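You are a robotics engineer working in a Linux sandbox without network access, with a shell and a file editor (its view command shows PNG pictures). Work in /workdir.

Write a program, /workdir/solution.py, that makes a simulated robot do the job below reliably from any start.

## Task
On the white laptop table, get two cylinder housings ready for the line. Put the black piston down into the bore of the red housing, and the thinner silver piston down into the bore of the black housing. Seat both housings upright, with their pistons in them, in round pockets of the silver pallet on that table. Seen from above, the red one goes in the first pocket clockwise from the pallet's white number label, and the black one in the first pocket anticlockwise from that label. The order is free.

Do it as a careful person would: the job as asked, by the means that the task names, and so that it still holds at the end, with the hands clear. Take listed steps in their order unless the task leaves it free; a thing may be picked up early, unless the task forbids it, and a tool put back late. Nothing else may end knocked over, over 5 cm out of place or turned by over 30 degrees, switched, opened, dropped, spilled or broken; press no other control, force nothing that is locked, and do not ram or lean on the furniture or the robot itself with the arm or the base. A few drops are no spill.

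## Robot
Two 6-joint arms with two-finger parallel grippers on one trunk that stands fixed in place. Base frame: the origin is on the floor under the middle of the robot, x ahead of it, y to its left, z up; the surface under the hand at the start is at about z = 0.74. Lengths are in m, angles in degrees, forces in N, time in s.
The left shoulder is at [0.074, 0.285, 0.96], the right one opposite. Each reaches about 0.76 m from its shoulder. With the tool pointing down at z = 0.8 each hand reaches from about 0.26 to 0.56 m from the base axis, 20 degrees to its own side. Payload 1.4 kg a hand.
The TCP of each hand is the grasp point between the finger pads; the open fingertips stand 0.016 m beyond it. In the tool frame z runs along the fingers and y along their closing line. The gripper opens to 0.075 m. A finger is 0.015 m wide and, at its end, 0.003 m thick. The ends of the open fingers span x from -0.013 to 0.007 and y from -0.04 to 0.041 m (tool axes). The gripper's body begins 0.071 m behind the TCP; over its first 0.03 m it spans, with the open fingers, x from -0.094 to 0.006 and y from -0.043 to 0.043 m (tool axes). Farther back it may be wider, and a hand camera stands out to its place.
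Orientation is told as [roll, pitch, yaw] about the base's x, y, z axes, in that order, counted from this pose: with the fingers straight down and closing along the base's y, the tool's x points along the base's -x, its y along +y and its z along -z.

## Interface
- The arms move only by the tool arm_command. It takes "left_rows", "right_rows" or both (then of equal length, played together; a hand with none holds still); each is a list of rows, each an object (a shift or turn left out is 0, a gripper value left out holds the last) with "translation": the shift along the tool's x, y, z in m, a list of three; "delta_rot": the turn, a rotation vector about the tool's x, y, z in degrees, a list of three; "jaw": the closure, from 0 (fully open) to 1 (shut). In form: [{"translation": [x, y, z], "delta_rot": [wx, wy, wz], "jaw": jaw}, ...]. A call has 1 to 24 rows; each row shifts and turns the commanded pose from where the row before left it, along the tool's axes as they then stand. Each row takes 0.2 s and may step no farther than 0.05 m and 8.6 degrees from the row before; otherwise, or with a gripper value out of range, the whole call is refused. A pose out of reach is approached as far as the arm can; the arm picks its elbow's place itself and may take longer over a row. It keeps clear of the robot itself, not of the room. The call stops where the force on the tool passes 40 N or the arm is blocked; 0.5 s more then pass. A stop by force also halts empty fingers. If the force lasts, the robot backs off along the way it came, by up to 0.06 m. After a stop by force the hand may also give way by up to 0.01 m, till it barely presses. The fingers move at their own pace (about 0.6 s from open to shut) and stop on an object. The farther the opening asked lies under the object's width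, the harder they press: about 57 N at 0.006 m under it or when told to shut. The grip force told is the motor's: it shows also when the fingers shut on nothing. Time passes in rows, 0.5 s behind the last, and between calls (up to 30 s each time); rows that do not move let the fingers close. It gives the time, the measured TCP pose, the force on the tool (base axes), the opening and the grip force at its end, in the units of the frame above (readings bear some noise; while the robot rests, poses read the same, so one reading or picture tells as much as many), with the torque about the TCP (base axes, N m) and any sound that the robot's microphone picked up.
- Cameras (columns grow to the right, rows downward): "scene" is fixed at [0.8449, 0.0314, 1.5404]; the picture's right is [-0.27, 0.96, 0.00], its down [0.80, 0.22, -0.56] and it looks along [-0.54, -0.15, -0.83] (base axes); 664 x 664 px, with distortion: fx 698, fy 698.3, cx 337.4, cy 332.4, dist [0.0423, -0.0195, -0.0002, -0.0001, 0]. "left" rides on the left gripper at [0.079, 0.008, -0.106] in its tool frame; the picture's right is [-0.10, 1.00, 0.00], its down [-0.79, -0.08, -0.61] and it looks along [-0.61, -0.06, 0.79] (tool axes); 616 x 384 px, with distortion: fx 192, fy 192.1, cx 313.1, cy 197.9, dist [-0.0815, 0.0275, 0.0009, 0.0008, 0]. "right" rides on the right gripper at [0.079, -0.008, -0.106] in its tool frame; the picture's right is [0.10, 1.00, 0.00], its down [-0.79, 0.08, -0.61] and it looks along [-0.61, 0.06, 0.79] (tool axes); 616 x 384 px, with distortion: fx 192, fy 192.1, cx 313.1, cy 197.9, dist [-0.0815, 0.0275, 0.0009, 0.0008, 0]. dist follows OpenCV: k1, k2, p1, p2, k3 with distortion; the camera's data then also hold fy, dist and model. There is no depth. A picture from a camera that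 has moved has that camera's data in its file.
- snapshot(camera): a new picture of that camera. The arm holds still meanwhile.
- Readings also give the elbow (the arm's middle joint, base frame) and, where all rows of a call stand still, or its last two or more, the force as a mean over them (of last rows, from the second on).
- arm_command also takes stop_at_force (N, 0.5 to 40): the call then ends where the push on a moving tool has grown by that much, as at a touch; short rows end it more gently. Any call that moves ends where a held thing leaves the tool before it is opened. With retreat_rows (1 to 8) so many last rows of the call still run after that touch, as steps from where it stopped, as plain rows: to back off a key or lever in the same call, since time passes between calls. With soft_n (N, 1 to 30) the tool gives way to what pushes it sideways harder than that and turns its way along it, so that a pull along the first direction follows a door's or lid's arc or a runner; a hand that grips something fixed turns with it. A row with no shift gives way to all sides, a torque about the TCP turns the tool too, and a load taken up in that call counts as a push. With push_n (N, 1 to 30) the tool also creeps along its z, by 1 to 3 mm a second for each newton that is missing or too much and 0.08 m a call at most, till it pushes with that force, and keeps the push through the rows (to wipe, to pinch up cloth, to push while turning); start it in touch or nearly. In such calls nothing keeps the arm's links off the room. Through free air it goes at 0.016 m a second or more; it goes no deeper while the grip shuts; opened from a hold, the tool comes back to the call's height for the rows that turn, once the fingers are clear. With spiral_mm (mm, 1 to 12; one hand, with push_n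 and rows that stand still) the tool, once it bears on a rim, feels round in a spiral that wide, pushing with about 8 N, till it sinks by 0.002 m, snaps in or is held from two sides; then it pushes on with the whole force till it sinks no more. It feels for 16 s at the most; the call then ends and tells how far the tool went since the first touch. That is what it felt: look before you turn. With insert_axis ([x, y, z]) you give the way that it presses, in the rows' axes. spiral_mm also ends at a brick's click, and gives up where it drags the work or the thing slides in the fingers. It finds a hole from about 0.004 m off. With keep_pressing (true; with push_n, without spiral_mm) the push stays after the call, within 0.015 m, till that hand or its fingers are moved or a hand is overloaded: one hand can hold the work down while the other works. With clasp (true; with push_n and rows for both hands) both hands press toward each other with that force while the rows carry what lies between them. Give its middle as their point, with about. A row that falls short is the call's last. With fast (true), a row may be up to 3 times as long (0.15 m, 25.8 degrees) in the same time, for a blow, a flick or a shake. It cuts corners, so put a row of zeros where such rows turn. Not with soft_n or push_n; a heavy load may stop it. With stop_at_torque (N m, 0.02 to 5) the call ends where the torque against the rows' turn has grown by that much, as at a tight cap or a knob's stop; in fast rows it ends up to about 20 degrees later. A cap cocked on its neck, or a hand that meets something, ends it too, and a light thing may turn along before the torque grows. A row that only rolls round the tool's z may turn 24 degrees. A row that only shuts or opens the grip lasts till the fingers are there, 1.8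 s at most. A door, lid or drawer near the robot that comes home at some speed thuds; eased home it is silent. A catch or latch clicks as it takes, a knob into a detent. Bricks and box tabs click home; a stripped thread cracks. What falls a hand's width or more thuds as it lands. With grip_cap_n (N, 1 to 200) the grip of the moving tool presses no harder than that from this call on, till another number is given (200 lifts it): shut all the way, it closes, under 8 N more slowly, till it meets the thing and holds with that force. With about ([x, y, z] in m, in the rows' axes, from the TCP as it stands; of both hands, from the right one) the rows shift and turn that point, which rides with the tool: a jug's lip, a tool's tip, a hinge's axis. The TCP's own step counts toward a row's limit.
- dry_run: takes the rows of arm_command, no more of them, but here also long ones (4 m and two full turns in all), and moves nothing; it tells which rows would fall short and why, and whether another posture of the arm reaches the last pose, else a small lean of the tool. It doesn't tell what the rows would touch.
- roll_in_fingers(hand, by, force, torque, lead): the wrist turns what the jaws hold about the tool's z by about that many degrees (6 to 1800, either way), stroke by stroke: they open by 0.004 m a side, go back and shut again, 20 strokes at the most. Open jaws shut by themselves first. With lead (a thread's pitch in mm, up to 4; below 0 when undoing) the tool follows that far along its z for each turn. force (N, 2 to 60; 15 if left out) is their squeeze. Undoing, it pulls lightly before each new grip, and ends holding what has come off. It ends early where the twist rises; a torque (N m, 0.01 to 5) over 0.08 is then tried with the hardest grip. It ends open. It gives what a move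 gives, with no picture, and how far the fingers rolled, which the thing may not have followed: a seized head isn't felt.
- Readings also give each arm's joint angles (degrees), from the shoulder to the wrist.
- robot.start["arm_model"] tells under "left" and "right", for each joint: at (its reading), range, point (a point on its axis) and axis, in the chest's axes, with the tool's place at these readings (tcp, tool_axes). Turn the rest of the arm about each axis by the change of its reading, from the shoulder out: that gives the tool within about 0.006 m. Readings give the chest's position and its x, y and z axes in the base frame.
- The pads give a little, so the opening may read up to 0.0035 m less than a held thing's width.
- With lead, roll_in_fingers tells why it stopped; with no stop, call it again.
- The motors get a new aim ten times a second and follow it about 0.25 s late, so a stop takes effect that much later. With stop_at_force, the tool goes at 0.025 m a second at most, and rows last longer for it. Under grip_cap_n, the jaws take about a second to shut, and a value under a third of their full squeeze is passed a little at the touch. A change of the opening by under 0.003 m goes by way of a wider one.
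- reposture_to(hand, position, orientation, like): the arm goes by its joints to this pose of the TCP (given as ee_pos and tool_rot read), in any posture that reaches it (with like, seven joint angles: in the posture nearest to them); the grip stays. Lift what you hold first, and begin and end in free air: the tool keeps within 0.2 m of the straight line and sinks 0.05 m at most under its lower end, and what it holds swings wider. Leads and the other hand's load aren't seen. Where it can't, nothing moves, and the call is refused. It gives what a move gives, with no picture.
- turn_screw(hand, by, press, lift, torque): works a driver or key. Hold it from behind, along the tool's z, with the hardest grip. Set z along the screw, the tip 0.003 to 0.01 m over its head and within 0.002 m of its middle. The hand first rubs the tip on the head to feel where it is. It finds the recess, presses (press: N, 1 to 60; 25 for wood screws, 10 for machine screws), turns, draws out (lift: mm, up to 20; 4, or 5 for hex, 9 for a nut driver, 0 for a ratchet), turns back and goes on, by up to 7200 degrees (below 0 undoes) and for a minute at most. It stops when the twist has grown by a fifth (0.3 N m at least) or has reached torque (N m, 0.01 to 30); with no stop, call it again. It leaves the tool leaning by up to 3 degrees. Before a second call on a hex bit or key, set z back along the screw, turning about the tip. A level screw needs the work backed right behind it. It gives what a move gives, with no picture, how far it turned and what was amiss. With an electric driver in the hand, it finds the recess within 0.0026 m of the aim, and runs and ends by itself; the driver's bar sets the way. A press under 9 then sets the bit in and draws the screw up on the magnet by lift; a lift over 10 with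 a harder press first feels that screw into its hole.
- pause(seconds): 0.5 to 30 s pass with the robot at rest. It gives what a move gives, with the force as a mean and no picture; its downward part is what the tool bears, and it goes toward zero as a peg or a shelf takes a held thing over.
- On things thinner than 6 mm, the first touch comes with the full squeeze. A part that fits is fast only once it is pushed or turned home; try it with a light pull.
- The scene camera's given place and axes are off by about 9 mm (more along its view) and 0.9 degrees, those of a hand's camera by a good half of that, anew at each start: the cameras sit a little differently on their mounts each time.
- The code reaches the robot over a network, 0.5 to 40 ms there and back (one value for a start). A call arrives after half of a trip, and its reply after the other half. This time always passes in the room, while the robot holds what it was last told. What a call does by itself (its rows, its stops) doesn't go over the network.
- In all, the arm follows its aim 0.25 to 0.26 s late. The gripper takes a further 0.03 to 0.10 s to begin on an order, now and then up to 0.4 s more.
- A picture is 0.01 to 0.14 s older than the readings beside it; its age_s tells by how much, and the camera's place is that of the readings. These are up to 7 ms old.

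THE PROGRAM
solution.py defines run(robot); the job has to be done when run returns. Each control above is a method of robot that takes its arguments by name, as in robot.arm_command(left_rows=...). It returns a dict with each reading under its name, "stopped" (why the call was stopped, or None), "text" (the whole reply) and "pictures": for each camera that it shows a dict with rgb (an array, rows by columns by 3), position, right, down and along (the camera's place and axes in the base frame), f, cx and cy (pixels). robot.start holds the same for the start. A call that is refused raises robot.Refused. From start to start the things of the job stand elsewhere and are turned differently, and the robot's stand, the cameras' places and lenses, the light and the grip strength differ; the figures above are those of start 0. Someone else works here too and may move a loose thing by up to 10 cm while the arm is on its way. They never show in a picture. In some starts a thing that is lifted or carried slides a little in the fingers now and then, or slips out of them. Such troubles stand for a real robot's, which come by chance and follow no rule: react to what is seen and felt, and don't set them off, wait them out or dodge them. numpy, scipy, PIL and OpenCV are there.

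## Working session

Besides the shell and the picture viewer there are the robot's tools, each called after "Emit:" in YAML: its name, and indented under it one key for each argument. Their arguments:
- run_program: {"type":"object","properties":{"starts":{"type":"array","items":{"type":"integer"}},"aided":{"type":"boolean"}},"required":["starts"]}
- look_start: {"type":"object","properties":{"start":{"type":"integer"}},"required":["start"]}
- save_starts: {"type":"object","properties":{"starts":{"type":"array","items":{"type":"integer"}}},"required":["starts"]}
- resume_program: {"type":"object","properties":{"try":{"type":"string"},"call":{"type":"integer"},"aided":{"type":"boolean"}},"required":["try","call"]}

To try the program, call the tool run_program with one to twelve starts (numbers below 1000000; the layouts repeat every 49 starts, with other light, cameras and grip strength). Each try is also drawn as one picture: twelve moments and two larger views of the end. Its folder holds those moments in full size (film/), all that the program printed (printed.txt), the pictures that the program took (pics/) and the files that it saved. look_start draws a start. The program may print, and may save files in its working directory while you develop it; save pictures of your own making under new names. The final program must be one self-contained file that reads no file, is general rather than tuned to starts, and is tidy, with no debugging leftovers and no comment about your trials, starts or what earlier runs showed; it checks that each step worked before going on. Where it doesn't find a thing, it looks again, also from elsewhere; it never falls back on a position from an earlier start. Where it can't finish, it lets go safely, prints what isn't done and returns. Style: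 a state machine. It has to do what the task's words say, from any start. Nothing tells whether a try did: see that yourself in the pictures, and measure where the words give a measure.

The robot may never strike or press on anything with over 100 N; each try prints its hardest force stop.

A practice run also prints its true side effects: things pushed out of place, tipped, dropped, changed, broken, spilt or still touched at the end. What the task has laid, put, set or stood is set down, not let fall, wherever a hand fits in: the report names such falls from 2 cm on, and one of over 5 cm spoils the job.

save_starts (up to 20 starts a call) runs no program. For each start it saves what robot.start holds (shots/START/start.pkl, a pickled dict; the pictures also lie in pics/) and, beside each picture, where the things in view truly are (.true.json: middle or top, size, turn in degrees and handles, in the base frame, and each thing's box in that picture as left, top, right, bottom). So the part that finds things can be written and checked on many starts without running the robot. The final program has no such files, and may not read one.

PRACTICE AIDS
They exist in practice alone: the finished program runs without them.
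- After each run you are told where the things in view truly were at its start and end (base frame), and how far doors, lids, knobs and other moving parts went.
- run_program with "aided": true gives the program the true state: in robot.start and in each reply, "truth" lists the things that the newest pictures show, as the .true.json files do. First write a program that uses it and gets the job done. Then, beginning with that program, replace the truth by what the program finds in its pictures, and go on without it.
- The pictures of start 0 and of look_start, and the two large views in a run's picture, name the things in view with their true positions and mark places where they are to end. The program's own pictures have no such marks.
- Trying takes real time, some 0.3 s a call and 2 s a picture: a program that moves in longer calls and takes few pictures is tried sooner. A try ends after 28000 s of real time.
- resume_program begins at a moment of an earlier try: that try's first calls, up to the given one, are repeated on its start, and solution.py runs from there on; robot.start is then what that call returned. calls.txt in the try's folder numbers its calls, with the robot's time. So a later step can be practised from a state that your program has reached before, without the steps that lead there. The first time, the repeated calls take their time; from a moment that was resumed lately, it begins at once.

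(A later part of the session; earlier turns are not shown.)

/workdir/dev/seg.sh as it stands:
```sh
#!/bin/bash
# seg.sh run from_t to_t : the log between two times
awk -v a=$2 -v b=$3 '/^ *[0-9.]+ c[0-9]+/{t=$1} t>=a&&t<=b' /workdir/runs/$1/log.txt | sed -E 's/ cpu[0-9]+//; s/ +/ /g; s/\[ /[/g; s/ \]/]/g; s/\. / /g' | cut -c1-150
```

```bash
cd /workdir/dev; ./seg.sh 024_start4 197 420 | head -120; cat src/65_watch.py
```

```text
 197.2 c120 search silver piston r w0.2 q[16 43 74 52 -1 0.]
 look 29 scene
 search silver piston floor 0.740 merit 0.64 sup 0.33 [316 -186.3 738.7] 2
 discover silver piston True [317.4 -186.1 740.] 0
 210.2 c123 choose silver piston r w0.2 q[-30 -25 95 70 0 0.]
 210.2 c123 approach silver piston r w0.2 q[-30 -25 95 70 0 0.]
 grasp cost 0.3 lean 20 skew 0 far [0 0 60.] at [317.4 -186.1 740.] tilt 0
 look 30 right
 fit silver piston x1 merit 0.39 sup 0.28 seen 1.00 ev 7 z 740.2 tilt 3.6
 fit silver piston x1 merit 0.39 sup 0.28 seen 1.00 ev 7 z 740.2 tilt 3.6
 fit silver piston x48 merit 0.82 sup 0.33 seen 1.00 ev 13 z 747.3 tilt 99.7
 part True moved [0.1 -12.9 8.4] tilt 100
 231.6 c127 choose silver piston r w24.0 q[23 6 134 23 -11 -28.]
 231.6 c127 examine silver piston r w24.0 q[23 6 134 23 -11 -28.]
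 look 31 right
 fit silver piston x1 merit 0.73 sup 0.26 seen 1.00 ev 6 z 743.2 tilt 110.4
 fit silver piston x1 merit 0.39 sup 0.34 seen 1.00 ev 12 z 734.5 tilt 2.6
 fit silver piston x48 merit 0.71 sup 0.29 seen 1.00 ev 9 z 746.1 tilt 109.0
 correct sup 0.26 ev 6 dev [8.9] offs [-0.8 -1.4 -0.3 0.2 0.8 0.5 -5.2 -2.6]
 part True moved [11.6 14.7 4.3] tilt 112
 laptop moved [0 0 0.]
 259.9 c130 choose silver piston r w24.0 q[25 13 131 31 18 75.]
 259.9 c130 approach silver piston r w24.0 q[25 13 131 31 18 75.]
 grasp cost 18.6 lean -128 skew -9 far [52.1 -58.6 62.2] at [329.2 -184.3 752.7] tilt 112
 look 32 right
 fit silver piston x1 merit 0.63 sup 0.40 seen 1.00 ev 14 z 753.9 tilt 109.7
 fit silver piston x1 merit 0.59 sup 0.23 seen 1.00 ev 2 z 738.8 tilt 0.7
 fit silver piston x48 merit 0.77 sup 0.30 seen 1.00 ev 8 z 748.1 tilt 92.0
 part True moved [-9.9 -12.5 -0.8] tilt 110
 look 33 right
 fit silver piston x1 merit 0.50 sup 0.27 seen 1.00 ev 6 z 756.3 tilt 107.8
 part False moved [0 0 0.] tilt 110
 302.3 c138 search silver piston r w24.0 q[4 39 96 60 -7 23.]
 look 34 right
 search silver piston floor 0.740 merit 0.64 sup 0.37 [519 -419.1 751.3] 95
 discover silver piston False False False
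 305.3 c140 search silver piston r w24.0 q[4 45 72 53 -1 0.]
 look 35 right
 search silver piston floor 0.740 merit 0.59 sup 0.36 [515.9 -418.1 748.] 101
 discover silver piston False False False
 317.3 c142 search silver piston r w24.0 q[-8 41 76 54 28 69.]
 look 36 right
 search silver piston floor 0.740 merit 0.63 sup 0.38 [754.6 -119.6 740.3] 1
 discover silver piston False False False
 329.2 c144 search silver piston r w24.0 q[12 56 59 29 -0 0.]
 look 37 right
 search silver piston floor 0.740 merit 0.64 sup 0.34 [314.3 -178.5 751.] 108
 discover silver piston False False False
 339.8 c146 search silver piston r w24.0 q[50 16 114 44 28 75.]
 look 38 right
 search silver piston floor 0.740 merit 0.69 sup 0.42 [639.3 -15.9 747.6] 98
 discover silver piston False False False
 352.4 c148 search silver piston r w24.0 q[33 50 65 39 -0 0.]
 look 39 right
 search silver piston floor 0.740 merit 0.58 sup 0.34 [711.9 -490.7 735.1] 2
 discover silver piston False False False
 363.8 c150 search silver piston r w24.0 q[-4 61 55 13 -0 -0.]
 look 40 right
 search silver piston floor 0.740 merit 0.61 sup 0.32 [294 -185.7 739.3] 1
 search silver piston floor 0.764 merit 0.54 sup 0.36 [288.7 -275 764.5] 1
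 discover silver piston False False False
 376.9 c153 search silver piston r w24.0 q[46 1 119 81 2 -68.]
 look 41 right
 search silver piston floor 0.740 merit 0.62 sup 0.34 [293.7 -185.9 740.6] 3
 search silver piston floor 0.764 merit 0.51 sup 0.35 [272.8 -294.1 763.] 1
 discover silver piston False False False
 376.9 c154 search silver piston r w24.0 q[46 1 119 81 2 -68.]
 look 42 right
 search silver piston floor 0.740 merit 0.57 sup 0.33 [318.5 -199.3 745.] 107
 search silver piston floor 0.781 merit 0.51 sup 0.50 [385.3 -72.9 789.] 107
 discover silver piston False False False
 392.1 c156 search silver piston r w24.0 q[25 4 132 28 -0 1.]
 look 43 scene
 search silver piston floor 0.740 merit 0.64 sup 0.33 [315.7 -186.3 738.5] 2
 discover silver piston False False False
 404.4 c159 search silver piston r w24.0 q[-30 -25 95 70 0 0.]
 look 44 right
 search silver piston floor 0.740 merit 0.69 sup 0.33 [537.7 -394.8 748.3] 95
 discover silver piston True [537.7 -394.9 748.2] 95
 417.3 c161 choose silver piston r w24.0 q[4 27 104 23 -0 0.]
 417.3 c161 examine silver piston r w24.0 q[4 27 104 23 -0 0.]
 look 45 right
 fit silver piston x1 merit 0.35 sup 0.30 seen 1.00 ev 9 z 746.4 tilt 87.0
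 fit silver piston x1 merit 0.21 sup 0.33 seen 1.00 ev 13 z 737.9 tilt 0.8
 fit silver piston x48 merit 0.71 sup 0.35 seen 0.87 ev 9 z 748.5 tilt 94.7
 part True moved [-18.3 -5.7 -0.] tilt 95
 fit silver housing x1 merit 0.70 sup 0.55 seen 1.00 ev 49 z 737.8 tilt 0.7
 laptop moved [-0.3 -9.3 -0.4]
# ---------------------------------------------------------------- keeping track

PALLET_SUPPORT = 0.45
PALLET_NOISE = [0.5 * MM] * 3 + [0.15 * DEG] * 3
PART_NOISE = [1 * MM] * 6
ARM_ERROR = 12 * MM                             # the most by which a thing seems to move from one posture to another
HEIGHT, PLACE, HEIGHT_AND_TILT, WHOLE_POSE = [2], [0, 1, 2], [2, 3, 4], [0, 1, 2, 3, 4, 5]
SURE, LIKELY, POSSIBLE = 0.82, 0.68, 0.55       # merits of a part's fit


def discover(view, world, part, centre, half, least):
    """Look for a part within `half` of a place, on anything that it might rest on; whether it fits with the least merit."""
    solids = world.obstacles([part])
    taken = [(other.middle(pose), other.radius + 4 * MM) for other, pose in world.parts.items()
             if other not in world.placed | {part}]
    taken += [(place, 15 * MM) for place in world.false_finds[part] if least < SURE]

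    def possible(place, floor):
        return (world.floor_at(place) == floor and view.scale(place) * part.radius > 4.8
                and all(length((place - middle)[:2]) > size for middle, size in taken)
                and screened(solids, view.eye, np.r_[place[:2], floor + part.height], 0) == 0)

    found, housing = None, world.housing_for.get(part)
    for floor in FLOORS:
        if floor != HOUSING_TOP_Z:
            fit = search_part(view, part, centre, half, floor, functools.partial(possible, floor=floor))
        elif housing in world.placed:
            fit = fit_resting(view, part.perched, [world.seat(housing)[:3, 3]], 16 * MM, floor - 2 * MM)
        else:
            continue
        if fit and fit.merit > least and possible(part.middle(fit.pose), floor):
            found, least = come_to_rest(part, fit.pose, fit.covariance, floor), fit.merit + 0.05
        if found is not None and least > 0.95:
            break
    if found is not None:
        world.parts[part] = found
        world.ends_told.discard(part)
    return found is not None


def come_to_rest(part, pose, covariance, floor):
    """A fitted pose brought onto its floor, mostly along the line of sight, where the fit is least sure."""
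    pose = shifted(pose, covariance[:3, 2] / (covariance[2, 2] + PART_NOISE[2] ** 2) * (floor - part.lowest(pose)))
    upright = abs(pose[2, 2]) > np.cos(8 * DEG)
    return part.resting(part.middle(pose), np.sign(pose[2, 2]) * Z if upright else pose[:3, 2], floor)


class Observer:
    """Brings the world and an arm's offsets up to date from that arm's pictures."""

    def __init__(self, arm, world):
        self.arm, self.world = arm, world

    def pallet(self, view, held=()):
        """Whether the pallet shows within a finger's width of where it was."""
        clear = view.without([*self.world.on_pallet().items(), *held])
        guess, _ = best_shift(clear, Pallet, self.world.pallet, grid(span(15 * MM, MM), span(15 * MM, MM), span(5 * MM, 5 * MM)))
        fit = fit_outline(clear, Pallet, guess, [5 * MM] * 3 + [1.5 * DEG] * 3, reach=3)
        if fit.support < PALLET_SUPPORT or fit.evidence < 20:
            return False
        self.world.move_pallet(self.arm.correct(view, fit, levelled(fit.pose, Pallet.top_z), HEIGHT_AND_TILT, PALLET_NOISE))
        return True

    def laptop(self, view):
        """Place the laptop anew, if enough of its corner shows."""
        clear = view.without(self.world.parts.items())
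        guess, _ = best_shift(clear, Laptop, self.world.cell, grid(span(18 * MM, 1.5 * MM), span(18 * MM, 1.5 * MM), [0]))
        fit = fit_outline(clear, Laptop, guess, [5 * MM, 5 * MM, 1.5 * MM, 0.5 * DEG, 0.5 * DEG, DEG])
        if fit.support > 0.55 and fit.evidence > 40:
            self.world.cell = levelled(fit.pose, TABLE_Z)

    def in_front_hidden(self, view, place):
        """A copy of the view without the parts that are nearer than a place."""
        distance = length(place - view.eye) - 3 * MM
        return view.without((part, pose) for part, pose in self.world.parts.items() if length(part.middle(pose) - view.eye) < distance)

    def part(self, view, part, half, anew=False, known=HEIGHT):
        """Whether a loose part shows within `half` of where it was, or None if that place is out of sight.

        `anew` also asks how it lies. In the `known` directions, a small difference is put down to the arm.
        """
        world = self.world
        on_pallet = part in world.on_pallet()
        if on_pallet:
            self.pallet(view)
        before = world.parts[part]
        middle = part.middle(before)
        floor = world.floor_at(middle) or TABLE_Z
        may_be_sunk = on_pallet and part.kind == "housing" and before[2, 2] > 0.7
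        shape = part.sunk if may_be_sunk else part.perched if floor == HOUSING_TOP_Z else part
        clear = shape.undisturbed(self.in_front_hidden(view, middle), middle)
        fit = fit_part(clear, shape, [before], half, 2 * DEG if tilt_of(before) < DEG else 6 * DEG)
        if anew and not may_be_sunk:
            fit = max(fit, fit_resting(clear, shape, [middle], half, floor), key=lambda fit: fit.merit)
        _, pixels, _ = in_picture(clear, shape.outline(carry(inverse(before), view.eye)), before)
        in_sight = clear.shows(pixels).mean() - screened(world.obstacles(), view.eye, middle, 8 * MM) > 0.6
        if fit.merit < (POSSIBLE if in_sight else SURE):
            return False if in_sight else None
        pose = fit.pose
        if fit.merit > LIKELY and not on_pallet:
            known = known if length(part.middle(pose) - middle) < ARM_ERROR else HEIGHT
            pose = self.arm.correct(view, fit, part.resting(middle, pose[:3, 2], floor), known, PART_NOISE)
        if not may_be_sunk:
            pose = come_to_rest(part, pose, fit.covariance, floor)
        world.parts[part] = self.ends(view, part, pose) if anew and part.kind == "housing" else pose
        return True

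    def ends(self, view, part, pose):
        """A housing's new pose with the open end where the picture shows it, or else where it was."""
        told, kept = right_way_up(view, part, pose), pose[:3, 2] @ self.world.parts[part][:3, 2]
        if told is not None:
            self.world.ends_told.add(part)
            return told
        if abs(kept) < 0.8:
            self.world.ends_told.discard(part)
        return pose if kept > -0.2 else end_for_end(part, pose)

    def neighbours(self, view, part):
        """Place anew the loose parts near a part, which the fingers must miss."""
        world = self.world
        for other, pose in list(world.parts.items()):
            if other != part and other not in world.on_pallet() and length(pose[:3, 3] - world.parts[part][:3, 3]) < 0.12:
                fit = fit_part(view, other, [pose], 16 * MM, 2 * DEG if tilt_of(pose) < DEG else 6 * DEG)
                if fit.merit > LIKELY:
                    world.parts[other] = come_to_rest(other, fit.pose, fit.covariance, other.lowest(pose))

    def hold(self, view, part, hold):
        """The hold as the picture shows it; the part may have sunk or turned between the pads."""
        tool, shape = self.arm.tool, part.aloft
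        gripped = frame(carry(hold, part.grip_point))
        closing = tool[:3, 1]
        across = unit(np.cross(closing, part.middle(tool @ hold) - view.eye))
        shifts = grid(np.arange(-4, 21) * MM, span(2 * MM, MM)) @ [closing * closing[2] - Z, across]
        turned = [gripped @ frame(rotation=turn(angle * Y)) @ inverse(gripped) @ hold for angle in span(35 * DEG, 7 * DEG)]
        starts = sorted((best_shift(view, shape, tool @ guess, shifts) for guess in turned), key=lambda start: -start[1])
        axes, spread = np.c_[across, closing, np.cross(across, closing)], np.array([1.5 * MM, 0.5 * MM, 0.6 * MM, 0.5 * DEG, 2 * DEG, 0.5 * DEG])
        kept, *slid = (fit_outline(view, shape, pose, spread, axes, 3) for pose in [tool @ hold] + [pose for pose, _ in starts[:3]])
        best = max(kept, *slid, key=lambda fit: 1.2 * fit.evidence + 3 if fit is kept else fit.evidence)
        if best.support < 0.3:
            return hold
        seen = inverse(tool) @ best.pose
        return hold_with(seen[:3, 3], lean_of(seen[:3, 2]))

    def housing(self, view, part, held=()):
        """Whether a housing may be in its pocket; where it shows well, it is placed anew."""
        clear, seat = view.without(held), self.world.seat(part)
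        fit = fit_outline(clear, part.sunk, seat, [0.8 * MM] * 2 + [0.2 * MM] + [0.3 * DEG] * 3, reach=2.5)
        if fit.support > 0.3:
            self.world.parts[part] = fit.pose
        return fit.support > 0.3 or fit.seen < 0.3 or likeness(clear, part.sunk, seat) > 0.5

    def seating(self, view, part):
        """How much better a housing fits down in its pocket than any other way, from -1 to 1, and the best other pose."""
        seat, shape = self.world.seat(part), part.sunk
        on_rim = [part.resting(seat[:3, 3] - MM * way, unit(Z + 0.115 * way), seat[2, 3]) for way in heading(np.arange(6) * 60 * DEG)]
        spread = [0.4 * MM] * 2 + [0.2 * MM] + [0.3 * DEG] * 3
        down, *rivals = (fit_outline(view, shape, pose, spread, reach=2) for pose in [seat, *on_rim])
        loose = fit_part(view, shape, [shifted(seat, Pallet.pocket_depth * Z), *on_rim], 12 * MM, 4 * DEG)
        if loose.merit > POSSIBLE and (length(loose.pose[:3, 3] - seat[:3, 3]) > 3.5 * MM or tilt_of(loose.pose) > 4 * DEG):
            rivals.append(loose)
        rival = max(rivals, key=lambda fit: fit.evidence)
        if max(down.support, rival.support) < 0.35:
            return (0.0 if likeness(view, shape, seat) > 0.65 else -0.5), None
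        return (down.evidence - rival.evidence) / max(down.evidence, rival.evidence), rival.pose

    def piston_seated(self, view, part):
        """Whether a piston's rod stands in the bore as low as it can, with nothing of its colour on the housing's top."""
        seat, housing = self.world.seat(part), self.world.housing_for[part]
        shifts = grid(span(MM, 0.5 * MM), span(MM, 0.5 * MM), np.arange(-3, 26) * MM)
        pose, score = best_shift(view, RodEnd(part), seat, shifts)
        radii = np.mean([radius for radius, _ in housing.rings]), housing.radius - 3.5 * MM
        face = np.vstack([ring(radius, housing.height - BORE_FLOOR, 36, 0)[:, :3] for radius in radii])
        face = face[~part.covers(face, carry(inverse(seat), view.eye))]
        pixels = view.project(np.vstack([carry(seat, face), carry(pose, ring(3 * MM, part.height, 12, 0)[:, :3])]))
        face, end = np.split(np.log(sample(view.rgb @ RodEnd.channel, pixels) + 10) * (1 if part.shiny else -1), [-12])
        contrast = end.mean() - np.median(face)
        strays = np.mean(face - np.median(face) > 0.6 * contrast)
        return score > 8.5 and pose[2, 3] - seat[2, 3] < 5 * MM and contrast > 0.55 and strays < 0.13
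```

```bash
cd /workdir/dev; cat v1.py; python v1.py 024_start4:30:"silver piston" 024_start4:31:"silver piston" 024_start4:32:"silver piston" 024_start4:33:"silver piston" 024_start4:37:"silver piston" 024_start4:42:"silver piston"; grep -i "small piston" ../runs/024_start4/*.txt | head
```

```text
# v1.py run:look:part ... zoom on a part
from viz import *
import sys
ims=[];lab=[]
for a in sys.argv[1:]:
    run,n,*w=a.split(':');e=looks(run)[int(n)];A,W,v=restore(e)
    part={'r':RED_HOUSING,'b':BLACK_HOUSING,'s':SILVER_HOUSING,'bp':BLACK_PISTON,'sp':SILVER_PISTON}[w[0]] if w else NAMED[e['part']]
    pose=W.parts.get(part) if part in W.parts else A.tool@e['hold'] if e['hold'] is not None else W.seat(part)
    c=part.middle(pose);uv=v.project(c);half=.04*v.scale(c)
    im=show(v,[(RodEnd(SILVER_PISTON),pose@frame(-9*Z))],size=300,box=(*uv,half))
    ims.append(im[::-1,::-1]);lab.append(a[4:]+' '+e['state'][:4])
montage(ims,4,'/tmp/a.png',lab)Traceback (most recent call last):
  File "/workdir/dev/v1.py", line 7, in <module>
    part={'r':RED_HOUSING,'b':BLACK_HOUSING,'s':SILVER_HOUSING,'bp':BLACK_PISTON,'sp':SILVER_PISTON}[w[0]] if w else NAMED[e['part']]
         ~~~~~~~~~~~~~~~~~~~~~~~~~~~~~~~~~~~~~~~~~~~~~~~~~~~~~~~~~~~~~~~~~~~~~~~~~~~~~~~~~~~~~~~~~~~^^^^^^
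KeyError: 'silver piston'
```

```bash
cd /workdir/dev; python v1.py 024_start4:30:sp 024_start4:31:sp 024_start4:32:sp 024_start4:33:sp 024_start4:37:sp 024_start4:42:sp 024_start4:40:sp 024_start4:41:sp; cat viz.py; cat src/50_find.py
```

```text
from lib import *
from common import montage,load,truth
import pickle
np.set_printoptions(precision=2,suppress=True,linewidth=200)
def show(view,items,size=300,pad=8,gain=None,box=None):
    U=[];W=[]
    for shape,pose in items:
        e=shape.outline(carry(inverse(pose),view.eye));P,uv,n=in_picture(view,e,pose)
        off,st=nearest_steps(view.light@shape.channel,uv,n,e[:,9],1.5)
        U.append(uv);W.append(np.where(view.shows(uv),st**2/(st**2+shape.faint**2)/(1+(off/.375)**2),-1))
    uv=np.vstack(U);w=np.concatenate(W)
    c=(uv.min(0)+uv.max(0))/2;h=(uv.max(0)-uv.min(0)).max()/2+pad
    if box: c,h=np.array(box[:2]),box[2]
    z=size/(2*h);lo=c-h
    im=cv2.warpAffine(view.rgb,np.float32([[z,0,-lo[0]*z],[0,z,-lo[1]*z]]),(size,size),flags=cv2.INTER_CUBIC).clip(0,255)
    im=(255*(im/255)**.6 if gain is None else np.clip(150+(im/(np.median(im.reshape(-1,3),0)+1)-1)*150*gain,0,255)).astype(np.uint8)
    for a,k in zip(uv,w): cv2.circle(im,tuple(((a-lo)*z*8).clip(-1e5,1e5).astype(int)),8,(0,255,0) if k>.3 else (255,0,0) if k>=0 else (0,0,255),-1,cv2.LINE_AA,3)
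    return im

def view_of(e):
    v=View.__new__(View);vars(v).update(e['view']);v.rgb=e['rgb'].astype(np.float32);v.light=(v.rgb/255)**GAMMA;v.smoothed=functools.cache(lambda c:cv2.GaussianBlur(v.rgb@np.float32(c),(0,0),.8));return v
def log(run): return pickle.load(open(f'/workdir/runs/{run}/log.pkl','rb'))
NAMED={str(p):p for p in PARTS}
def looks(run): return [e for e in log(run) if e['k']=='look']
def tr(e,name,k=0):
    t=[t for t in e['truth'] if t['name']==name]
    return t[k] if len(t)>k else None
def restore(e):
    A=Arm.__new__(Arm);A.side=e['kind']
    if 'read' in e: A.read=e['read'];A.width=e['width'];A.mount=e['mount'];A.offsets=e['offsets'].copy();A.doubt=e['doubt'].copy();A.shoulder=e['shoulder']
    W=World();W.cell=e['cell'];W.pallet=e['pallet'];W.parts={NAMED[k]:v for k,v in e['parts'].items()};W.placed={NAMED[k] for k in e['placed']}
    return A,W,view_of(e)
def true_part(e,part):
    ts=e['truth'] or []
    name={'black housing':'small-bore housing','black piston':'large piston','silver piston':'small piston'}.get(str(part),'large-bore housing')
    c=[t for t in ts if t['name']==name]
    if name=='large-bore housing':
        r=tr(e,'housing red')
        if r is None: return None if part==RED_HOUSING or len(c)!=1 else c[0]
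        near=[t for t in c if length(np.subtract(t['centre'],r['top']))<.02]
        c=near if part==RED_HOUSING else [t for t in c if t not in near]
    return c[0] if c else None
# ---------------------------------------------------------------- finding things

def level_picture(view, image, centre, half, step, z):
    """The picture as it would look from straight above for things at height z, and what of it shows."""
    offsets = span(half, step)
    places = np.stack(np.broadcast_arrays(centre[0] + offsets, centre[1] + offsets[:, None], z), -1)
    pixels = view.project(places)
    return sample(image, pixels), view.shows(pixels, 1), places


def match_pattern(level, places, pattern, yaw_step):
    """The level pose at which a square pattern, turned about its middle, best matches a level picture."""
    middle, matches = len(pattern) // 2, []
    for yaw in np.arange(0, 360, yaw_step):
        turning = cv2.getRotationMatrix2D((middle, middle), -float(yaw), 1)
        scores = cv2.matchTemplate(level, cv2.warpAffine(pattern, turning, pattern.shape[:2]), cv2.TM_CCORR)
        _, score, _, (column, row) = cv2.minMaxLoc(scores)
        matches.append((score, yaw, row + middle, column + middle))
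    _, yaw, row, column = max(matches)
    return frame(places[row, column], turn(yaw * DEG * Z))


def fine_detail(image):
    return np.clip(image - cv2.medianBlur(cv2.medianBlur(image, 5), 5), -0.12, 0.12)


def pallet_pattern(step):
    x, y = np.meshgrid(*[span(0.09, step / 3)] * 2)
    pocket = np.hypot(np.abs(x) - Pallet.pocket[0], np.abs(y) - Pallet.pocket[1]) - 21 * MM
    shade = -0.35 * np.exp(np.minimum(pocket, 0) / (3 * MM)) * (pocket < 0)
    shade -= 0.4 * (np.hypot(np.abs(x) - 11 * MM, np.abs(y) - 72.5 * MM) < 4 * MM) + 0.8 * (np.hypot(x, y) < 3 * MM)
    across, along = np.abs(x - 48.7 * MM), np.abs(y - 2 * MM)
    shade += 0.35 * ((across < 7.7 * MM) & (along < 25 * MM)) - 0.8 * ((across < 3 * MM) & (along < 21 * MM))
    shade = cv2.blur(shade.astype(np.float32), (3, 3))[::3, ::3]
    return cv2.GaussianBlur(fine_detail(np.ascontiguousarray(shade)), (0, 0), 0.7)


def search_pallet(view, centre, half, z=Pallet.top_z):
    """Fit of the pallet's pockets, screws and label where they match best within `half` of a place."""
    step = 2 * MM
    grey = cv2.GaussianBlur(view.rgb @ GREY, (0, 0), 0.6)
    level, shown, places = level_picture(view, grey, centre, half + 0.09, step, z)
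    guess = match_pattern(fine_detail(np.log(level + 15)) * shown, places, pallet_pattern(step), 4)
    pose = fit_outline(view, Pallet, guess, [0.02] * 3 + [0.1] * 3, reach=6).pose
    pose = max((pose, pose @ frame(rotation=turn(np.pi * Z))), key=lambda pose: lettering(view, pose))
    return fit_outline(view, Pallet, pose, [0.01] * 3 + [0.05] * 3, reach=2.5)


def lettering(view, pose):
    """How much the brightness changes along the line on which this pose of the pallet has its label."""
    pixels = view.project(carry(pose, grid(48.7 * MM + span(2 * MM, MM), 2 * MM + span(20 * MM, MM), [0])))
    grey = sample(view.rgb @ GREY, pixels)[view.shows(pixels)]
    return np.std(np.log(grey + 15)) if len(grey) > 20 else 0.1


def search_cell(view):
    """Fit of the laptop, the paper and the table's edges, starting from the green lead and the dark laptop."""
    step, half = 5 * MM, 0.4
    level, shown, places = level_picture(view, np.log(view.rgb + 10), 0.35 * X, 0.45 + half, step, TABLE_Z + 8 * MM)
    green = cv2.GaussianBlur((level @ np.float32([-0.5, 1, -0.5]) - 0.15).clip(0, 0.3), (0, 0), 1)
    detail = np.tanh(3 * (level @ GREY - cv2.GaussianBlur(level @ GREY, (0, 0), 4)))
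    middle = int(round(half / step))
    lead, laptop = np.zeros((2, 2 * middle + 1, 2 * middle + 1), np.float32)
    drawn = [np.round((points - Cell.work_middle[:2]) / step + middle).astype(np.int32) for points in (Cell.lead, Cell.laptop)]
    cv2.polylines(lead, drawn[:1], False, 30.0, 2)
    cv2.fillConvexPoly(laptop, drawn[1], -1.0)
    pattern = np.dstack([lead, laptop - cv2.GaussianBlur(laptop, (0, 0), 4)])
    guess = match_pattern(np.dstack([green, detail]) * shown[..., None], places, pattern, 2)
    guesses = [levelled(guess @ frame(-Cell.work_middle @ turn(-yaw * Z), turn(yaw * Z)), TABLE_Z) for yaw in span(3 * DEG, DEG)]
    shifts = grid(span(0.024, 2 * MM), span(0.024, 2 * MM), span(0.012, 0.012))
    starts = [best_shift(view, Cell, guess, shifts)[0] for guess in guesses]
    fits = [fit_outline(view, Cell, start, [0.008] * 3 + [0.7 * DEG] * 3, reach=reach) for start in starts for reach in (3, 7)]
    return max(fits, key=lambda fit: fit.support)


def striking_places(view, part, centre, half, floor):
    """Places where something of the part's colour and size stands out from its surroundings, best first."""
    step, around = 2 * MM, part.radius + 16 * MM
    image = cv2.GaussianBlur(view.rgb, (0, 0), 0.6)
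    level, shown, places = level_picture(view, image, centre, half + around, step, floor + 10 * MM)
    background = cv2.medianBlur(level.astype(np.uint8), 2 * int(around / step) + 5)
    change = np.log((level + 15) / (background + np.float32(15))) * shown[..., None]
    red, green, dark = change[..., 0] - change[..., 1], change[..., 1] - change[..., 2], -change.max(-1)
    if part.shiny:
        other = np.uint8((red > 0.2) | (green > 0.15) | (dark > 1.0) | ~shown)
        other = cv2.dilate(cv2.morphologyEx(other, cv2.MORPH_OPEN, np.ones((2, 2), np.uint8)), np.ones((5, 5), np.uint8))
        signal = 5 * np.abs(change @ GREY).clip(0, 0.2) * (1 - other)
    else:
        signal = (red if part.colour == "red" else dark).clip(0, 1)
    score = cv2.GaussianBlur(signal, (0, 0), 0.5 * part.radius / step)
    peaks = (score == cv2.dilate(score, np.ones((9, 9), np.uint8))) & (score > 0.1) & shown
    return places[peaks][np.argsort(-score[peaks])]


def painted(view, part, pose):
    """The pixels in and around a part's outline, and the shade that the part would give each."""
    faces = [(shade, view.project(carry(pose, corners)).clip(-20, view.size + 20))
             for shade, corners in part.faces(carry(inverse(pose), view.eye))]
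    corners, margin = np.vstack([corners for _, corners in faces]), np.clip(3 * MM * view.scale(pose[:3, 3]), 2.5, 12)
    low = np.floor(corners.min(0) - margin - 1)
    columns, rows = np.ceil(corners.max(0) + margin + 1 - low).astype(int).tolist()
    canvas = np.zeros((4 * rows, 4 * columns, 2), np.float32)
    for shade, corners in faces:
        cv2.fillConvexPoly(canvas, cv2.convexHull(np.int32(4 * (corners - low) + 2)), (shade, 1))
    shades, covered = cv2.split(cv2.GaussianBlur(cv2.resize(canvas, (columns, rows), interpolation=cv2.INTER_AREA), (0, 0), 0.7))
    pixels = low + np.dstack(np.meshgrid(np.arange(columns), np.arange(rows)))
    used = (cv2.distanceTransform(np.uint8(covered < 0.5), cv2.DIST_L2, 3) <= margin) & view.shows(pixels, 1)
    return pixels[used], shades[used]


def likeness(view, part, pose):
    """How well the picture's brightness and redness agree with those of the part at this pose, up to 1."""
    pixels, shades = painted(view, part, pose)
    if len(pixels) < 20:
        return 0.0
    seen = np.log(sample(view.rgb, pixels) + 10) @ np.c_[GREY, X - Y]
    expected = np.outer(shades, (1, -1.1) if part.colour == "red" else (1, 0))
    trend = np.c_[np.ones(len(pixels)), (pixels - pixels.mean(0)) * part.shiny]
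    seen, expected = (values - trend @ np.linalg.lstsq(trend, values, rcond=None)[0] for values in (seen, expected))
    return 2 * np.sum(seen * expected) / max(np.sum(seen ** 2 + expected ** 2), 1e-9)


def fit_part(view, part, guesses, half, tilt=2 * DEG, rise=4 * MM):
    """The best fit of a part within `half` of any of these poses."""
    starts = []
    for guess in guesses:
        steps = span(half, max(half / 16, 1 / view.scale(guess[:3, 3])))
        starts.append(best_shift(view, part, guess, grid(steps, steps, [0])))
    by_edges = [pose for pose, _ in sorted(starts, key=lambda start: -start[1])]
    by_shades = sorted(by_edges[6:], key=lambda pose: -likeness(view, part, pose))
    spread = [5 * MM, 5 * MM, rise, tilt, tilt, tilt]
    fits = [fit_outline(view, part, pose, spread, reach=2.5) for pose in by_edges[:6] + by_shades[:3]]
    for fit in fits:
        fit.merit = min(1, fit.seen / 0.6) * (likeness(view, part, fit.pose) + fit.support) / part.clarity
    return max(fits, key=lambda fit: fit.merit)


def fit_resting(view, part, places, half, floor):
    """The part near any of these places: upright, unless it fits clearly better lying or leaning."""
    axes = part.resting_axes()
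    upright = fit_part(view, part, [part.resting(place, axes[0], floor) for place in places], half)
    places = [part.middle(upright.pose), *places[:3]]
    poses = [part.resting(place, axis, floor) for place in places for axis in axes[1:]]
    other = fit_part(view, part, poses, min(half, 12 * MM), 8 * DEG)
    other.merit -= 0.06 if part.colour in ("red", "black") else 0.15
    return max(upright, other, key=lambda fit: fit.merit)


def end_for_end(part, pose):
    return pose @ frame(part.height * Z, turn(np.pi * X))


def right_way_up(view, part, pose):
    """A housing's pose or the same turned end for end, as the end that shows tells; None if neither end shows."""
    facing, averted = sorted((pose, end_for_end(part, pose)),
                             key=lambda end: angle_between(end[:3, 2], view.eye - part.middle(end)))
    face = np.vstack([ring(size * MM, part.height, 2 * size, 0)[:, :3] for size in range(2, 17, 2)])
    pixels = view.project(carry(facing, face))
    slant = angle_between(facing[:3, 2], view.eye - carry(facing, part.height * Z))
    if view.shows(pixels).mean() < 0.7 or slant > 68 * DEG:
        return None
    relief = np.std(np.log(sample(view.smoothed(tuple(part.channel)), pixels)[view.shows(pixels)] + 10))
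    return facing if relief > 0.13 else averted


def search_part(view, part, centre, half, floor, possible):
    """The best fit of a part on a floor within `half` of a place, among places that `possible` allows, or None."""
    places = list(itertools.islice(filter(possible, striking_places(view, part, centre, half, floor)), 40))
    return fit_resting(part.undisturbed(view, centre), part, places, 16 * MM, floor) if places else None
```

View /tmp/a.png

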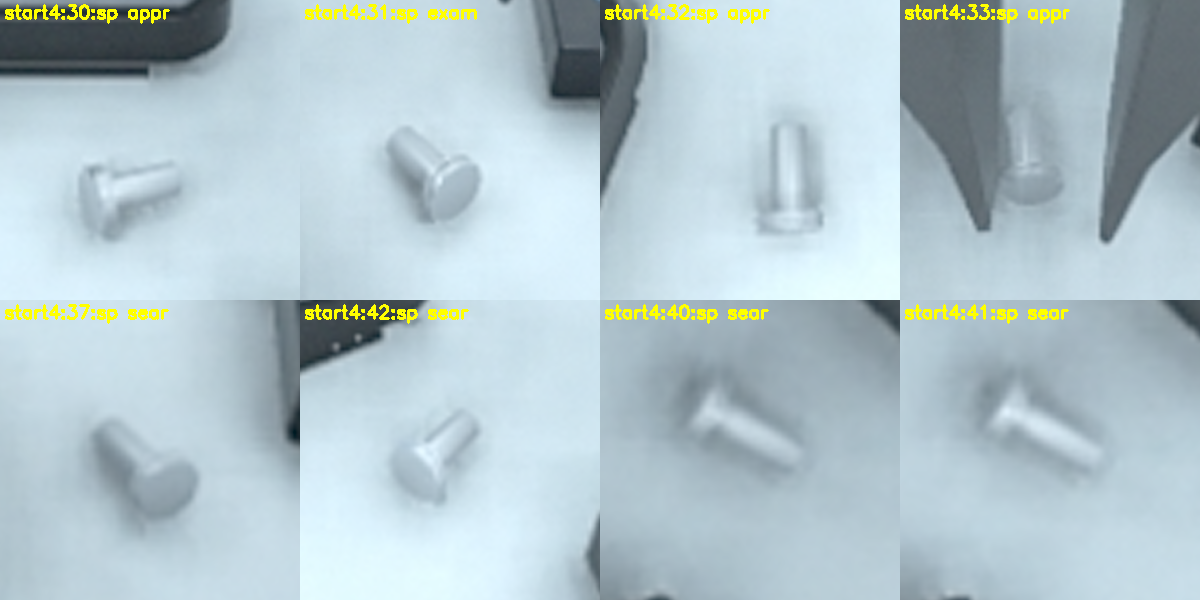

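```bash
cd /workdir/dev; sed -n 1,175p src/30_shapes.py; cat src/20_edges.py
```

```text
# ---------------------------------------------------------------- the things and their outlines

class Shape:
    """Something with an outline, and how its edges show."""
    channel = GREY              # the mix of colours in which they show best
    faint = 6.0                 # a step in brightness that is only half believed
    bleed = 0.0                 # pixels by which they seem to lie toward their bright side


@dataclass(frozen=True)
class Turned(Shape):
    """A turned part: cylinders (radius, foot, top) stacked on its z axis, and rings on its top face."""
    colour: str
    kind: str
    cylinders: tuple
    rings: tuple                # (radius, sign)
    shades: tuple               # of its sides, its ends and what lies in each ring, against the surroundings
    foot_sign: int = 1          # of the edges under its cylinders
    tilts: tuple = (22,)        # in degrees, at which it may lean on something

    def __str__(self):
        return f"{self.colour} {self.kind}"

    @property
    def shiny(self):
        return self.colour == "silver"

    @property
    def channel(self):
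        return Y.astype(np.float32) if self.colour == "red" else GREY

    @property
    def faint(self):
        return 3.0 if self.shiny else 6.0

    @property
    def clarity(self):
        """What its edges and shades usually score where it truly is."""
        return {"bright": 1.1, "silver": 1.3 if self.kind == "piston" else 1.1}.get(self.colour, 1.55)

    @property
    def bleed(self):
        return 0.35 if self.colour == "red" else 0.0

    @property
    def sunk(self):
        """A housing as it shows when a pocket may hide its foot."""
        (radius, _, top), *others = self.cylinders
        return self if others else replace(self, cylinders=((radius, Pallet.pocket_depth + MM, top),))

    @property
    def aloft(self):
        """The part as it shows in the hand, where a shiny one has no shadow at its foot."""
        return replace(self, foot_sign=0) if self.shiny else self

    @property
    def perched(self):
        """A piston as it shows on top of its housing: it may lean far, and a shiny one is bright against the black."""
        shape = replace(self, tilts=(15, 35, 55, 75))
        return replace(shape, colour="bright", rings=(), shades=(1.0, 1.0)) if self.shiny else shape

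    def undisturbed(self, view, place):
        """The view in which to seek it near a place: the faint silver piston is outshone by any dark thing."""
        return view.without_dark(10 * MM * view.scale(place)) if self == SILVER_PISTON else view

    @property
    def radius(self):
        return self.cylinders[0][0]

    @property
    def height(self):
        return self.cylinders[-1][2]

    @property
    def grip_point(self):
        return (self.height - (10 * MM if self.kind == "housing" else 3 * MM)) * Z

    @property
    def grip_width(self):
        return 2 * self.cylinders[-1][0]

    @property
    def lying_tilt(self):
        (radius, _, disc_top), (top_radius, _, top) = self.cylinders[0], self.cylinders[-1]
        return 90 * DEG + np.arctan2(radius - top_radius, top - disc_top)

    def middle(self, pose):
        return carry(pose, 0.5 * self.height * Z)

    def lowest(self, pose):
        """Height of its lowest point."""
        rise = pose[2, 2]
        spread = np.sqrt(max(1 - rise ** 2, 0))
        return pose[2, 3] + min(z * rise - radius * spread for radius, *ends in self.cylinders for z in ends)

    def resting(self, place, axis, floor):
        """Its pose with the middle over a place, the axis as given and the lowest point on a floor."""
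        pose = frame(np.array([*place[:2], 0]) - 0.5 * self.height * axis, upright_to(axis))
        return shifted(pose, (floor - self.lowest(pose)) * Z)

    def resting_axes(self):
        """The ways it can come to rest: upright, on its side, or leaning on something."""
        tilts = [(0, 1), (self.lying_tilt, 16)] + [(tilt * DEG, 8 if tilt < 30 else 14) for tilt in self.tilts]
        return [np.sin(tilt) * heading(2 * np.pi * k / count) + np.cos(tilt) * Z
                for tilt, count in tilts for k in range(count)]

    def outline(self, eye):
        edges, distance = [], max(length(eye[:2]), 1e-6)
        for radius, foot, top in self.cylinders:
            for z, beyond in ((foot, eye[2] < foot), (top, eye[2] > top)):
                circle = ring(radius, z, int(12 + 1500 * radius), self.foot_sign if z == foot else 1)
                crease = beyond & (circle[:, 6:8] @ eye[:2] > radius)
                if self.shiny and z == top:
                    circle[:, 9] = np.where(crease, -1, 0)
                elif z == foot > 0 and not self.shiny:
                    continue
                edges.append(circle if self.shiny else circle[~crease])
            if distance > radius and top - foot > 5 * MM:
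                for side in (-1, 1):
                    out = heading(np.arctan2(eye[1], eye[0]) + side * np.arccos(radius / distance))
                    count = int(600 * (top - foot) * distance / length(eye)) + 1
                    edges.append(line(radius * out + foot * Z, radius * out + top * Z, count, out, int(not self.shiny)))
        edges += [ring(radius, self.height, int(8 + 1500 * radius), sign) for radius, sign in self.rings]
        edges = np.vstack(edges)
        edges[:, 9] *= -1 if self.colour == "bright" else 1
        return edges[~self.covers(edges[:, :3], eye)]

    def faces(self, eye):
        """The shade and the corners of each face that shows, the farthest first."""
        side, end, *inside = self.shades
        faces = []
        for radius, foot, top in sorted(self.cylinders, reverse=bool(eye[2] > self.cylinders[0][2])):
            faces.append((side, circles(radius, foot, top)))
            if not foot < eye[2] < top:
                faces.append((end, circles(radius, np.clip(eye[2], foot, top))))
        if eye[2] > self.height:
            faces += [(shade, circles(radius, self.height)) for (radius, _), shade in zip(self.rings, inside)][::-1]
        return faces

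    def covers(self, points, eye):
        """Whether the part stands between each point and the eye."""
        rays, covered = eye - points, np.zeros(len(points), bool)
        rise = np.where(np.abs(rays[:, 2]) < 1e-9, 1e-9, rays[:, 2])
        closest = -np.sum(points[:, :2] * rays[:, :2], 1) / np.maximum(length(rays[:, :2]) ** 2, 1e-12)
        for radius, foot, top in self.cylinders:
            ends = np.sort((np.array([[foot + 1e-5], [top - 1e-5]]) - points[:, 2]) / rise, 0).clip(0, 1)
            nearest = points + np.clip(closest, *ends)[:, None] * rays
            covered |= (ends[1] > ends[0]) & (length(nearest[:, :2]) < radius - 0.05 * MM)
        return covered

    def hide(self, view, pose):
        """Mark in a view what the part covers."""
        for radius, *ends in self.cylinders:
            view.hide(carry(pose, circles(radius + MM, *ends)))


HOUSING_BODY = ((19.9 * MM, 0, 25 * MM),)
BORE_FLOOR = 3 * MM
ROD = (4 * MM, 3 * MM, 24 * MM)
RED_HOUSING = Turned("red", "housing", HOUSING_BODY, ((10.4 * MM, 1), (12.7 * MM, -1)), (-1.0, -1.2, -1.5, -1.2))
BLACK_HOUSING = Turned("black", "housing", HOUSING_BODY, ((8.5 * MM, 1), (11.7 * MM, -1)), (-1.3, -1.9, -2.4, -1.3))
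SILVER_HOUSING = Turned("silver", "housing", HOUSING_BODY, ((10.4 * MM, 1), (12.7 * MM, -1)), (-0.2, -0.3, -0.8, 0))
BLACK_PISTON = Turned("black", "piston", ((10 * MM, 0, 3 * MM), ROD), (), (-1.6, -1.6))
SILVER_PISTON = Turned("silver", "piston", ((8 * MM, 0, 3 * MM), ROD), ((2.2 * MM, 1),), (-0.3, 0.03, -0.7))
PARTS = (RED_HOUSING, BLACK_HOUSING, SILVER_HOUSING, BLACK_PISTON, SILVER_PISTON)


@dataclass
class RodEnd(Shape):
    """What shows of a piston that is down in its bore."""
    piston: Turned
    channel, faint = np.float32([0.7, 0.2, 0.1]), 4.0

    def outline(self, eye):
        radius, _, top = ROD
# ---------------------------------------------------------------- pictures and outline fitting
# An outline is an array of edge samples: point, tangent, outward normal and the sign of the
# step in brightness along that normal (0 where either may show).

GREY = np.array([0.3, 0.5, 0.2], np.float32)
GAMMA = 2.2
BLEED_SPREAD = 0.15             # pixels by which cameras differ in how far they shift edges to the bright side
CHANCE = 0.2                    # share of an outline that finds some edge wherever it is put


def camera_pose(picture):
    axes = np.array([picture["right"], picture["down"], picture["along"]]).T
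    left, _, right = np.linalg.svd(axes)
    return frame(picture["position"], left @ right)


class View:
    """A picture with its lens and the camera's pose; `hidden` marks what the fingers cover."""

    def __init__(self, picture, pose):
        self.rgb = picture["rgb"].astype(np.float32)
        self.pose = pose
        self.focal = np.array([picture["f"], picture["fy"]])
        self.middle = np.array([picture["cx"], picture["cy"]])
        self.lens = np.array(picture["dist"], float)
        self.size = np.array(self.rgb.shape[1::-1])
        self.hidden = np.zeros(self.rgb.shape[:2], np.uint8)
        self.smoothed = functools.cache(lambda channel: cv2.GaussianBlur(self.rgb @ np.float32(channel), (0, 0), 0.8))

    def light(self):
        return (self.rgb / 255) ** GAMMA

    @property
    def eye(self):
        return self.pose[:3, 3]

    def project(self, points):
        local = (points - self.eye) @ self.pose[:3, :3]
        x, y = (local[..., i] / np.maximum(local[..., 2], 1e-4) for i in (0, 1))
        k1, k2, p1, p2, k3 = self.lens
        r2 = np.minimum(x * x + y * y, 1.2 * np.sum((self.middle / self.focal) ** 2))
        gain = 1 + r2 * (k1 + r2 * (k2 + r2 * k3)) + 2 * (p1 * y + p2 * x).clip(-0.01, 0.01)
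        return np.stack([x * gain + p2 * r2, y * gain + p1 * r2], -1) * self.focal + self.middle

    def shows(self, pixels, border=3):
        inside = np.all((pixels >= border) & (pixels < self.size - border), -1)
        columns, rows = np.moveaxis(np.clip(pixels, 0, self.size - 1).astype(int), -1, 0)
        return inside & (self.hidden[rows, columns] == 0)

    def hide(self, corners):
        """Mark what a convex body with these corners covers."""
        pixels = np.round(self.project(corners).clip(-2000, 2000)).astype(np.int32)
        self.hidden = cv2.fillConvexPoly(self.hidden.copy(), cv2.convexHull(pixels), 1)

    def without(self, parts):
        """A copy of the view in which these parts, given with their poses, are hidden too."""
        view = copy.copy(self)
        for part, pose in parts:
            part.hide(view, pose)
        return view

    def without_dark(self, width):
        """A copy of the view in which dark things of more than this many pixels across are hidden too."""
        view, grey = copy.copy(self), self.smoothed(tuple(GREY))
        dark = np.uint8(grey < 0.4 * np.percentile(grey[::8, ::8], 75))
        dark = cv2.morphologyEx(dark, cv2.MORPH_OPEN, np.ones((int(width) | 1,) * 2, np.uint8))
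        view.hidden = self.hidden | cv2.dilate(dark, np.ones((5, 5), np.uint8))
        return view

    def scale(self, point):
        """Pixels per metre at a point."""
        return self.focal[0] / length(point - self.eye)


def sample(image, pixels, method=cv2.INTER_LINEAR):
    """The image's values at any array of pixels."""
    listed = np.clip(pixels, -1e4, 1e4).astype(np.float32).reshape(-1, 2)
    rows = np.resize(listed, (len(listed) // 256 + 1, 256, 2))
    values = cv2.remap(image, rows, None, method, borderMode=cv2.BORDER_REPLICATE).reshape(-1, *image.shape[2:])
    return values[:len(listed)].reshape(pixels.shape[:-1] + image.shape[2:])


def ring(radius, z, count, sign, centre=(0, 0)):
    out = heading((np.arange(count) + 0.5) * 2 * np.pi / count)
    return np.c_[radius * out + [*centre, z], np.cross(Z, out), out, np.full(count, sign)]


def circles(radius, *heights):
    """Points round the z axis at these heights."""
    return np.vstack([ring(radius, z, 20, 0)[:, :3] for z in heights])


def line(start, end, count, out, sign):
    start, end = np.array(start, float), np.array(end, float)
    points = start + np.outer((np.arange(count) + 0.5) / count, end - start)
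    return np.c_[points, np.tile([*unit(end - start), *out, sign], (count, 1))]


def polygon(corners, spacing, sign):
    """Level polygon through corners given anticlockwise."""
    corners = np.c_[corners, np.zeros(len(corners))]
    return np.vstack([line(a, b, max(2, int(length(b - a) / spacing)), np.cross(unit(b - a), Z), sign)
                      for a, b in zip(corners, np.roll(corners, -1, 0))])


def placed_outline(pose, edges):
    """An outline given in the frame `pose`, in the frame that `pose` is given in."""
    return np.c_[carry(pose, edges[:, :3]), edges[:, 3:6] @ pose[:3, :3].T, edges[:, 6:9] @ pose[:3, :3].T, edges[:, 9]]


def in_picture(view, edges, pose):
    """Edge samples as points in the room, as pixels, and as unit normals in the picture."""
    points, *directions = np.split(placed_outline(pose, edges)[:, :9], 3, axis=1)
    pixels = view.project(points)
    along, out = (view.project(points + 1e-4 * direction) - pixels for direction in directions)
    normals = unit(along)[:, ::-1] * [1, -1]
    return points, pixels, normals * np.sign(np.sum(normals * out, 1))[:, None]


def nearest_steps(light, pixels, normals, signs, reach):
    """Offset along each normal to the most telling step in brightness, and that step's signed height.

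    The lens blurs light, not pixel values, so a step's middle is sought in linear light.
    """
    offsets = np.arange(-reach - 1.5, reach + 1.6, 0.5)
    rays = pixels[:, None] + offsets[:, None] * normals[:, None]
    sideways = (normals[:, ::-1] * [0.7, -0.7])[:, None]
    profile = sum(sample(light, rays + k * sideways, cv2.INTER_CUBIC) for k in (-1, 0, 1)) / 3
    shown = 255 * profile.clip(0) ** (1 / GAMMA)
    slope, height = profile[:, 2:] - profile[:, :-2], shown[:, 3:-1] - shown[:, 1:-3]
    slope = np.where(signs[:, None] == 0, np.abs(slope), slope * signs[:, None])
    before, peak, after, offsets = slope[:, :-2], slope[:, 1:-1], slope[:, 2:], offsets[2:-2]
    merit = np.abs(height) * ((peak >= before) & (peak >= after) & (peak > 0)) * np.exp(-0.5 * (offsets / reach) ** 2)
    best = (np.arange(len(pixels)), merit.argmax(1))
    bend = np.minimum((before - 2 * peak + after)[best], -1e-9)
    found = merit[best] > 0
    return found * (offsets[best[1]] + 0.25 * (before - after)[best] / bend), found * height[best]


@dataclass
class Fit:
    pose: np.ndarray
    covariance: np.ndarray      # of a twist of the pose
    support: float              # share of the visible samples that lie on an edge
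    seen: float                 # share of the samples that are visible
    evidence: float             # samples on an edge, beyond what chance would give
    merit: float = 0.0          # of a part's fit: about 1 where the part shows as clearly as it usually does


def fit_outline(view, shape, guess, spread, axes=np.eye(3), reach=4.0):
    """Pose at which a shape's outline lies on the picture's edges.

    `spread` says how far the pose may be from the guess, along and about `axes`.
    """
    light = view.light @ shape.channel
    basis = block_diag(axes, axes, 1)
    prior = basis @ np.diag(np.r_[spread, BLEED_SPREAD] ** -2.0) @ basis.T
    pose = guess
    for reach in (reach, reach, 0.5 * reach + 0.75, 1.5, 1.5, 1.5):
        edges = shape.outline(carry(inverse(pose), view.eye))
        points, pixels, normals = in_picture(view, edges, pose)
        offsets, steps = nearest_steps(light, pixels, normals, edges[:, 9], reach)
        visible = view.shows(pixels)
        trust = visible * steps ** 2 / (steps ** 2 + shape.faint ** 2)
        moves = np.array([axis + 0 * points for axis in np.eye(3)] + [np.cross(axis, points - pose[:3, 3]) for axis in np.eye(3)])
        slopes = np.c_[np.sum((view.project(points + 1e-5 * moves) - pixels) * normals, -1).T / 1e-5, np.sign(steps)]
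        change, pull = np.zeros(7), prior @ np.r_[twist_between(pose, guess), shape.bleed]
        for tolerance in np.array([1, 0.5, 0.25, 0.25, 0.25]) * reach:
            weights = trust / (1 + ((offsets - slopes @ change) / tolerance) ** 2)
            information = slopes.T @ (slopes * weights[:, None]) / 0.5 ** 2 + prior
            change = np.linalg.solve(information, slopes.T @ (weights * offsets) / 0.5 ** 2 + pull)
        pose = twisted(pose, change[:6])
    found, count = weights.sum(), visible.sum()
    return Fit(pose, np.linalg.inv(information)[:6, :6], found / max(count, 1), visible.mean(), found - CHANCE * count)


def best_shift(view, shape, guess, shifts):
    """The guess moved by that one of the shifts at which its outline meets the most edges."""
    image = view.smoothed(tuple(shape.channel))
    edges = shape.outline(carry(inverse(guess), view.eye))
    points, _, normals = in_picture(view, edges, guess)
    pixels = view.project(points + shifts[:, None])
    steps = sample(image, pixels + normals) - sample(image, pixels - normals)
    steps = np.where(edges[:, 9] == 0, 0.5 * np.abs(steps), steps * edges[:, 9])
    scores = np.sum((np.tanh(steps / (3 * shape.faint)) - CHANCE) * view.shows(pixels), 1)
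    return shifted(guess, shifts[scores.argmax()]), scores.max()
```

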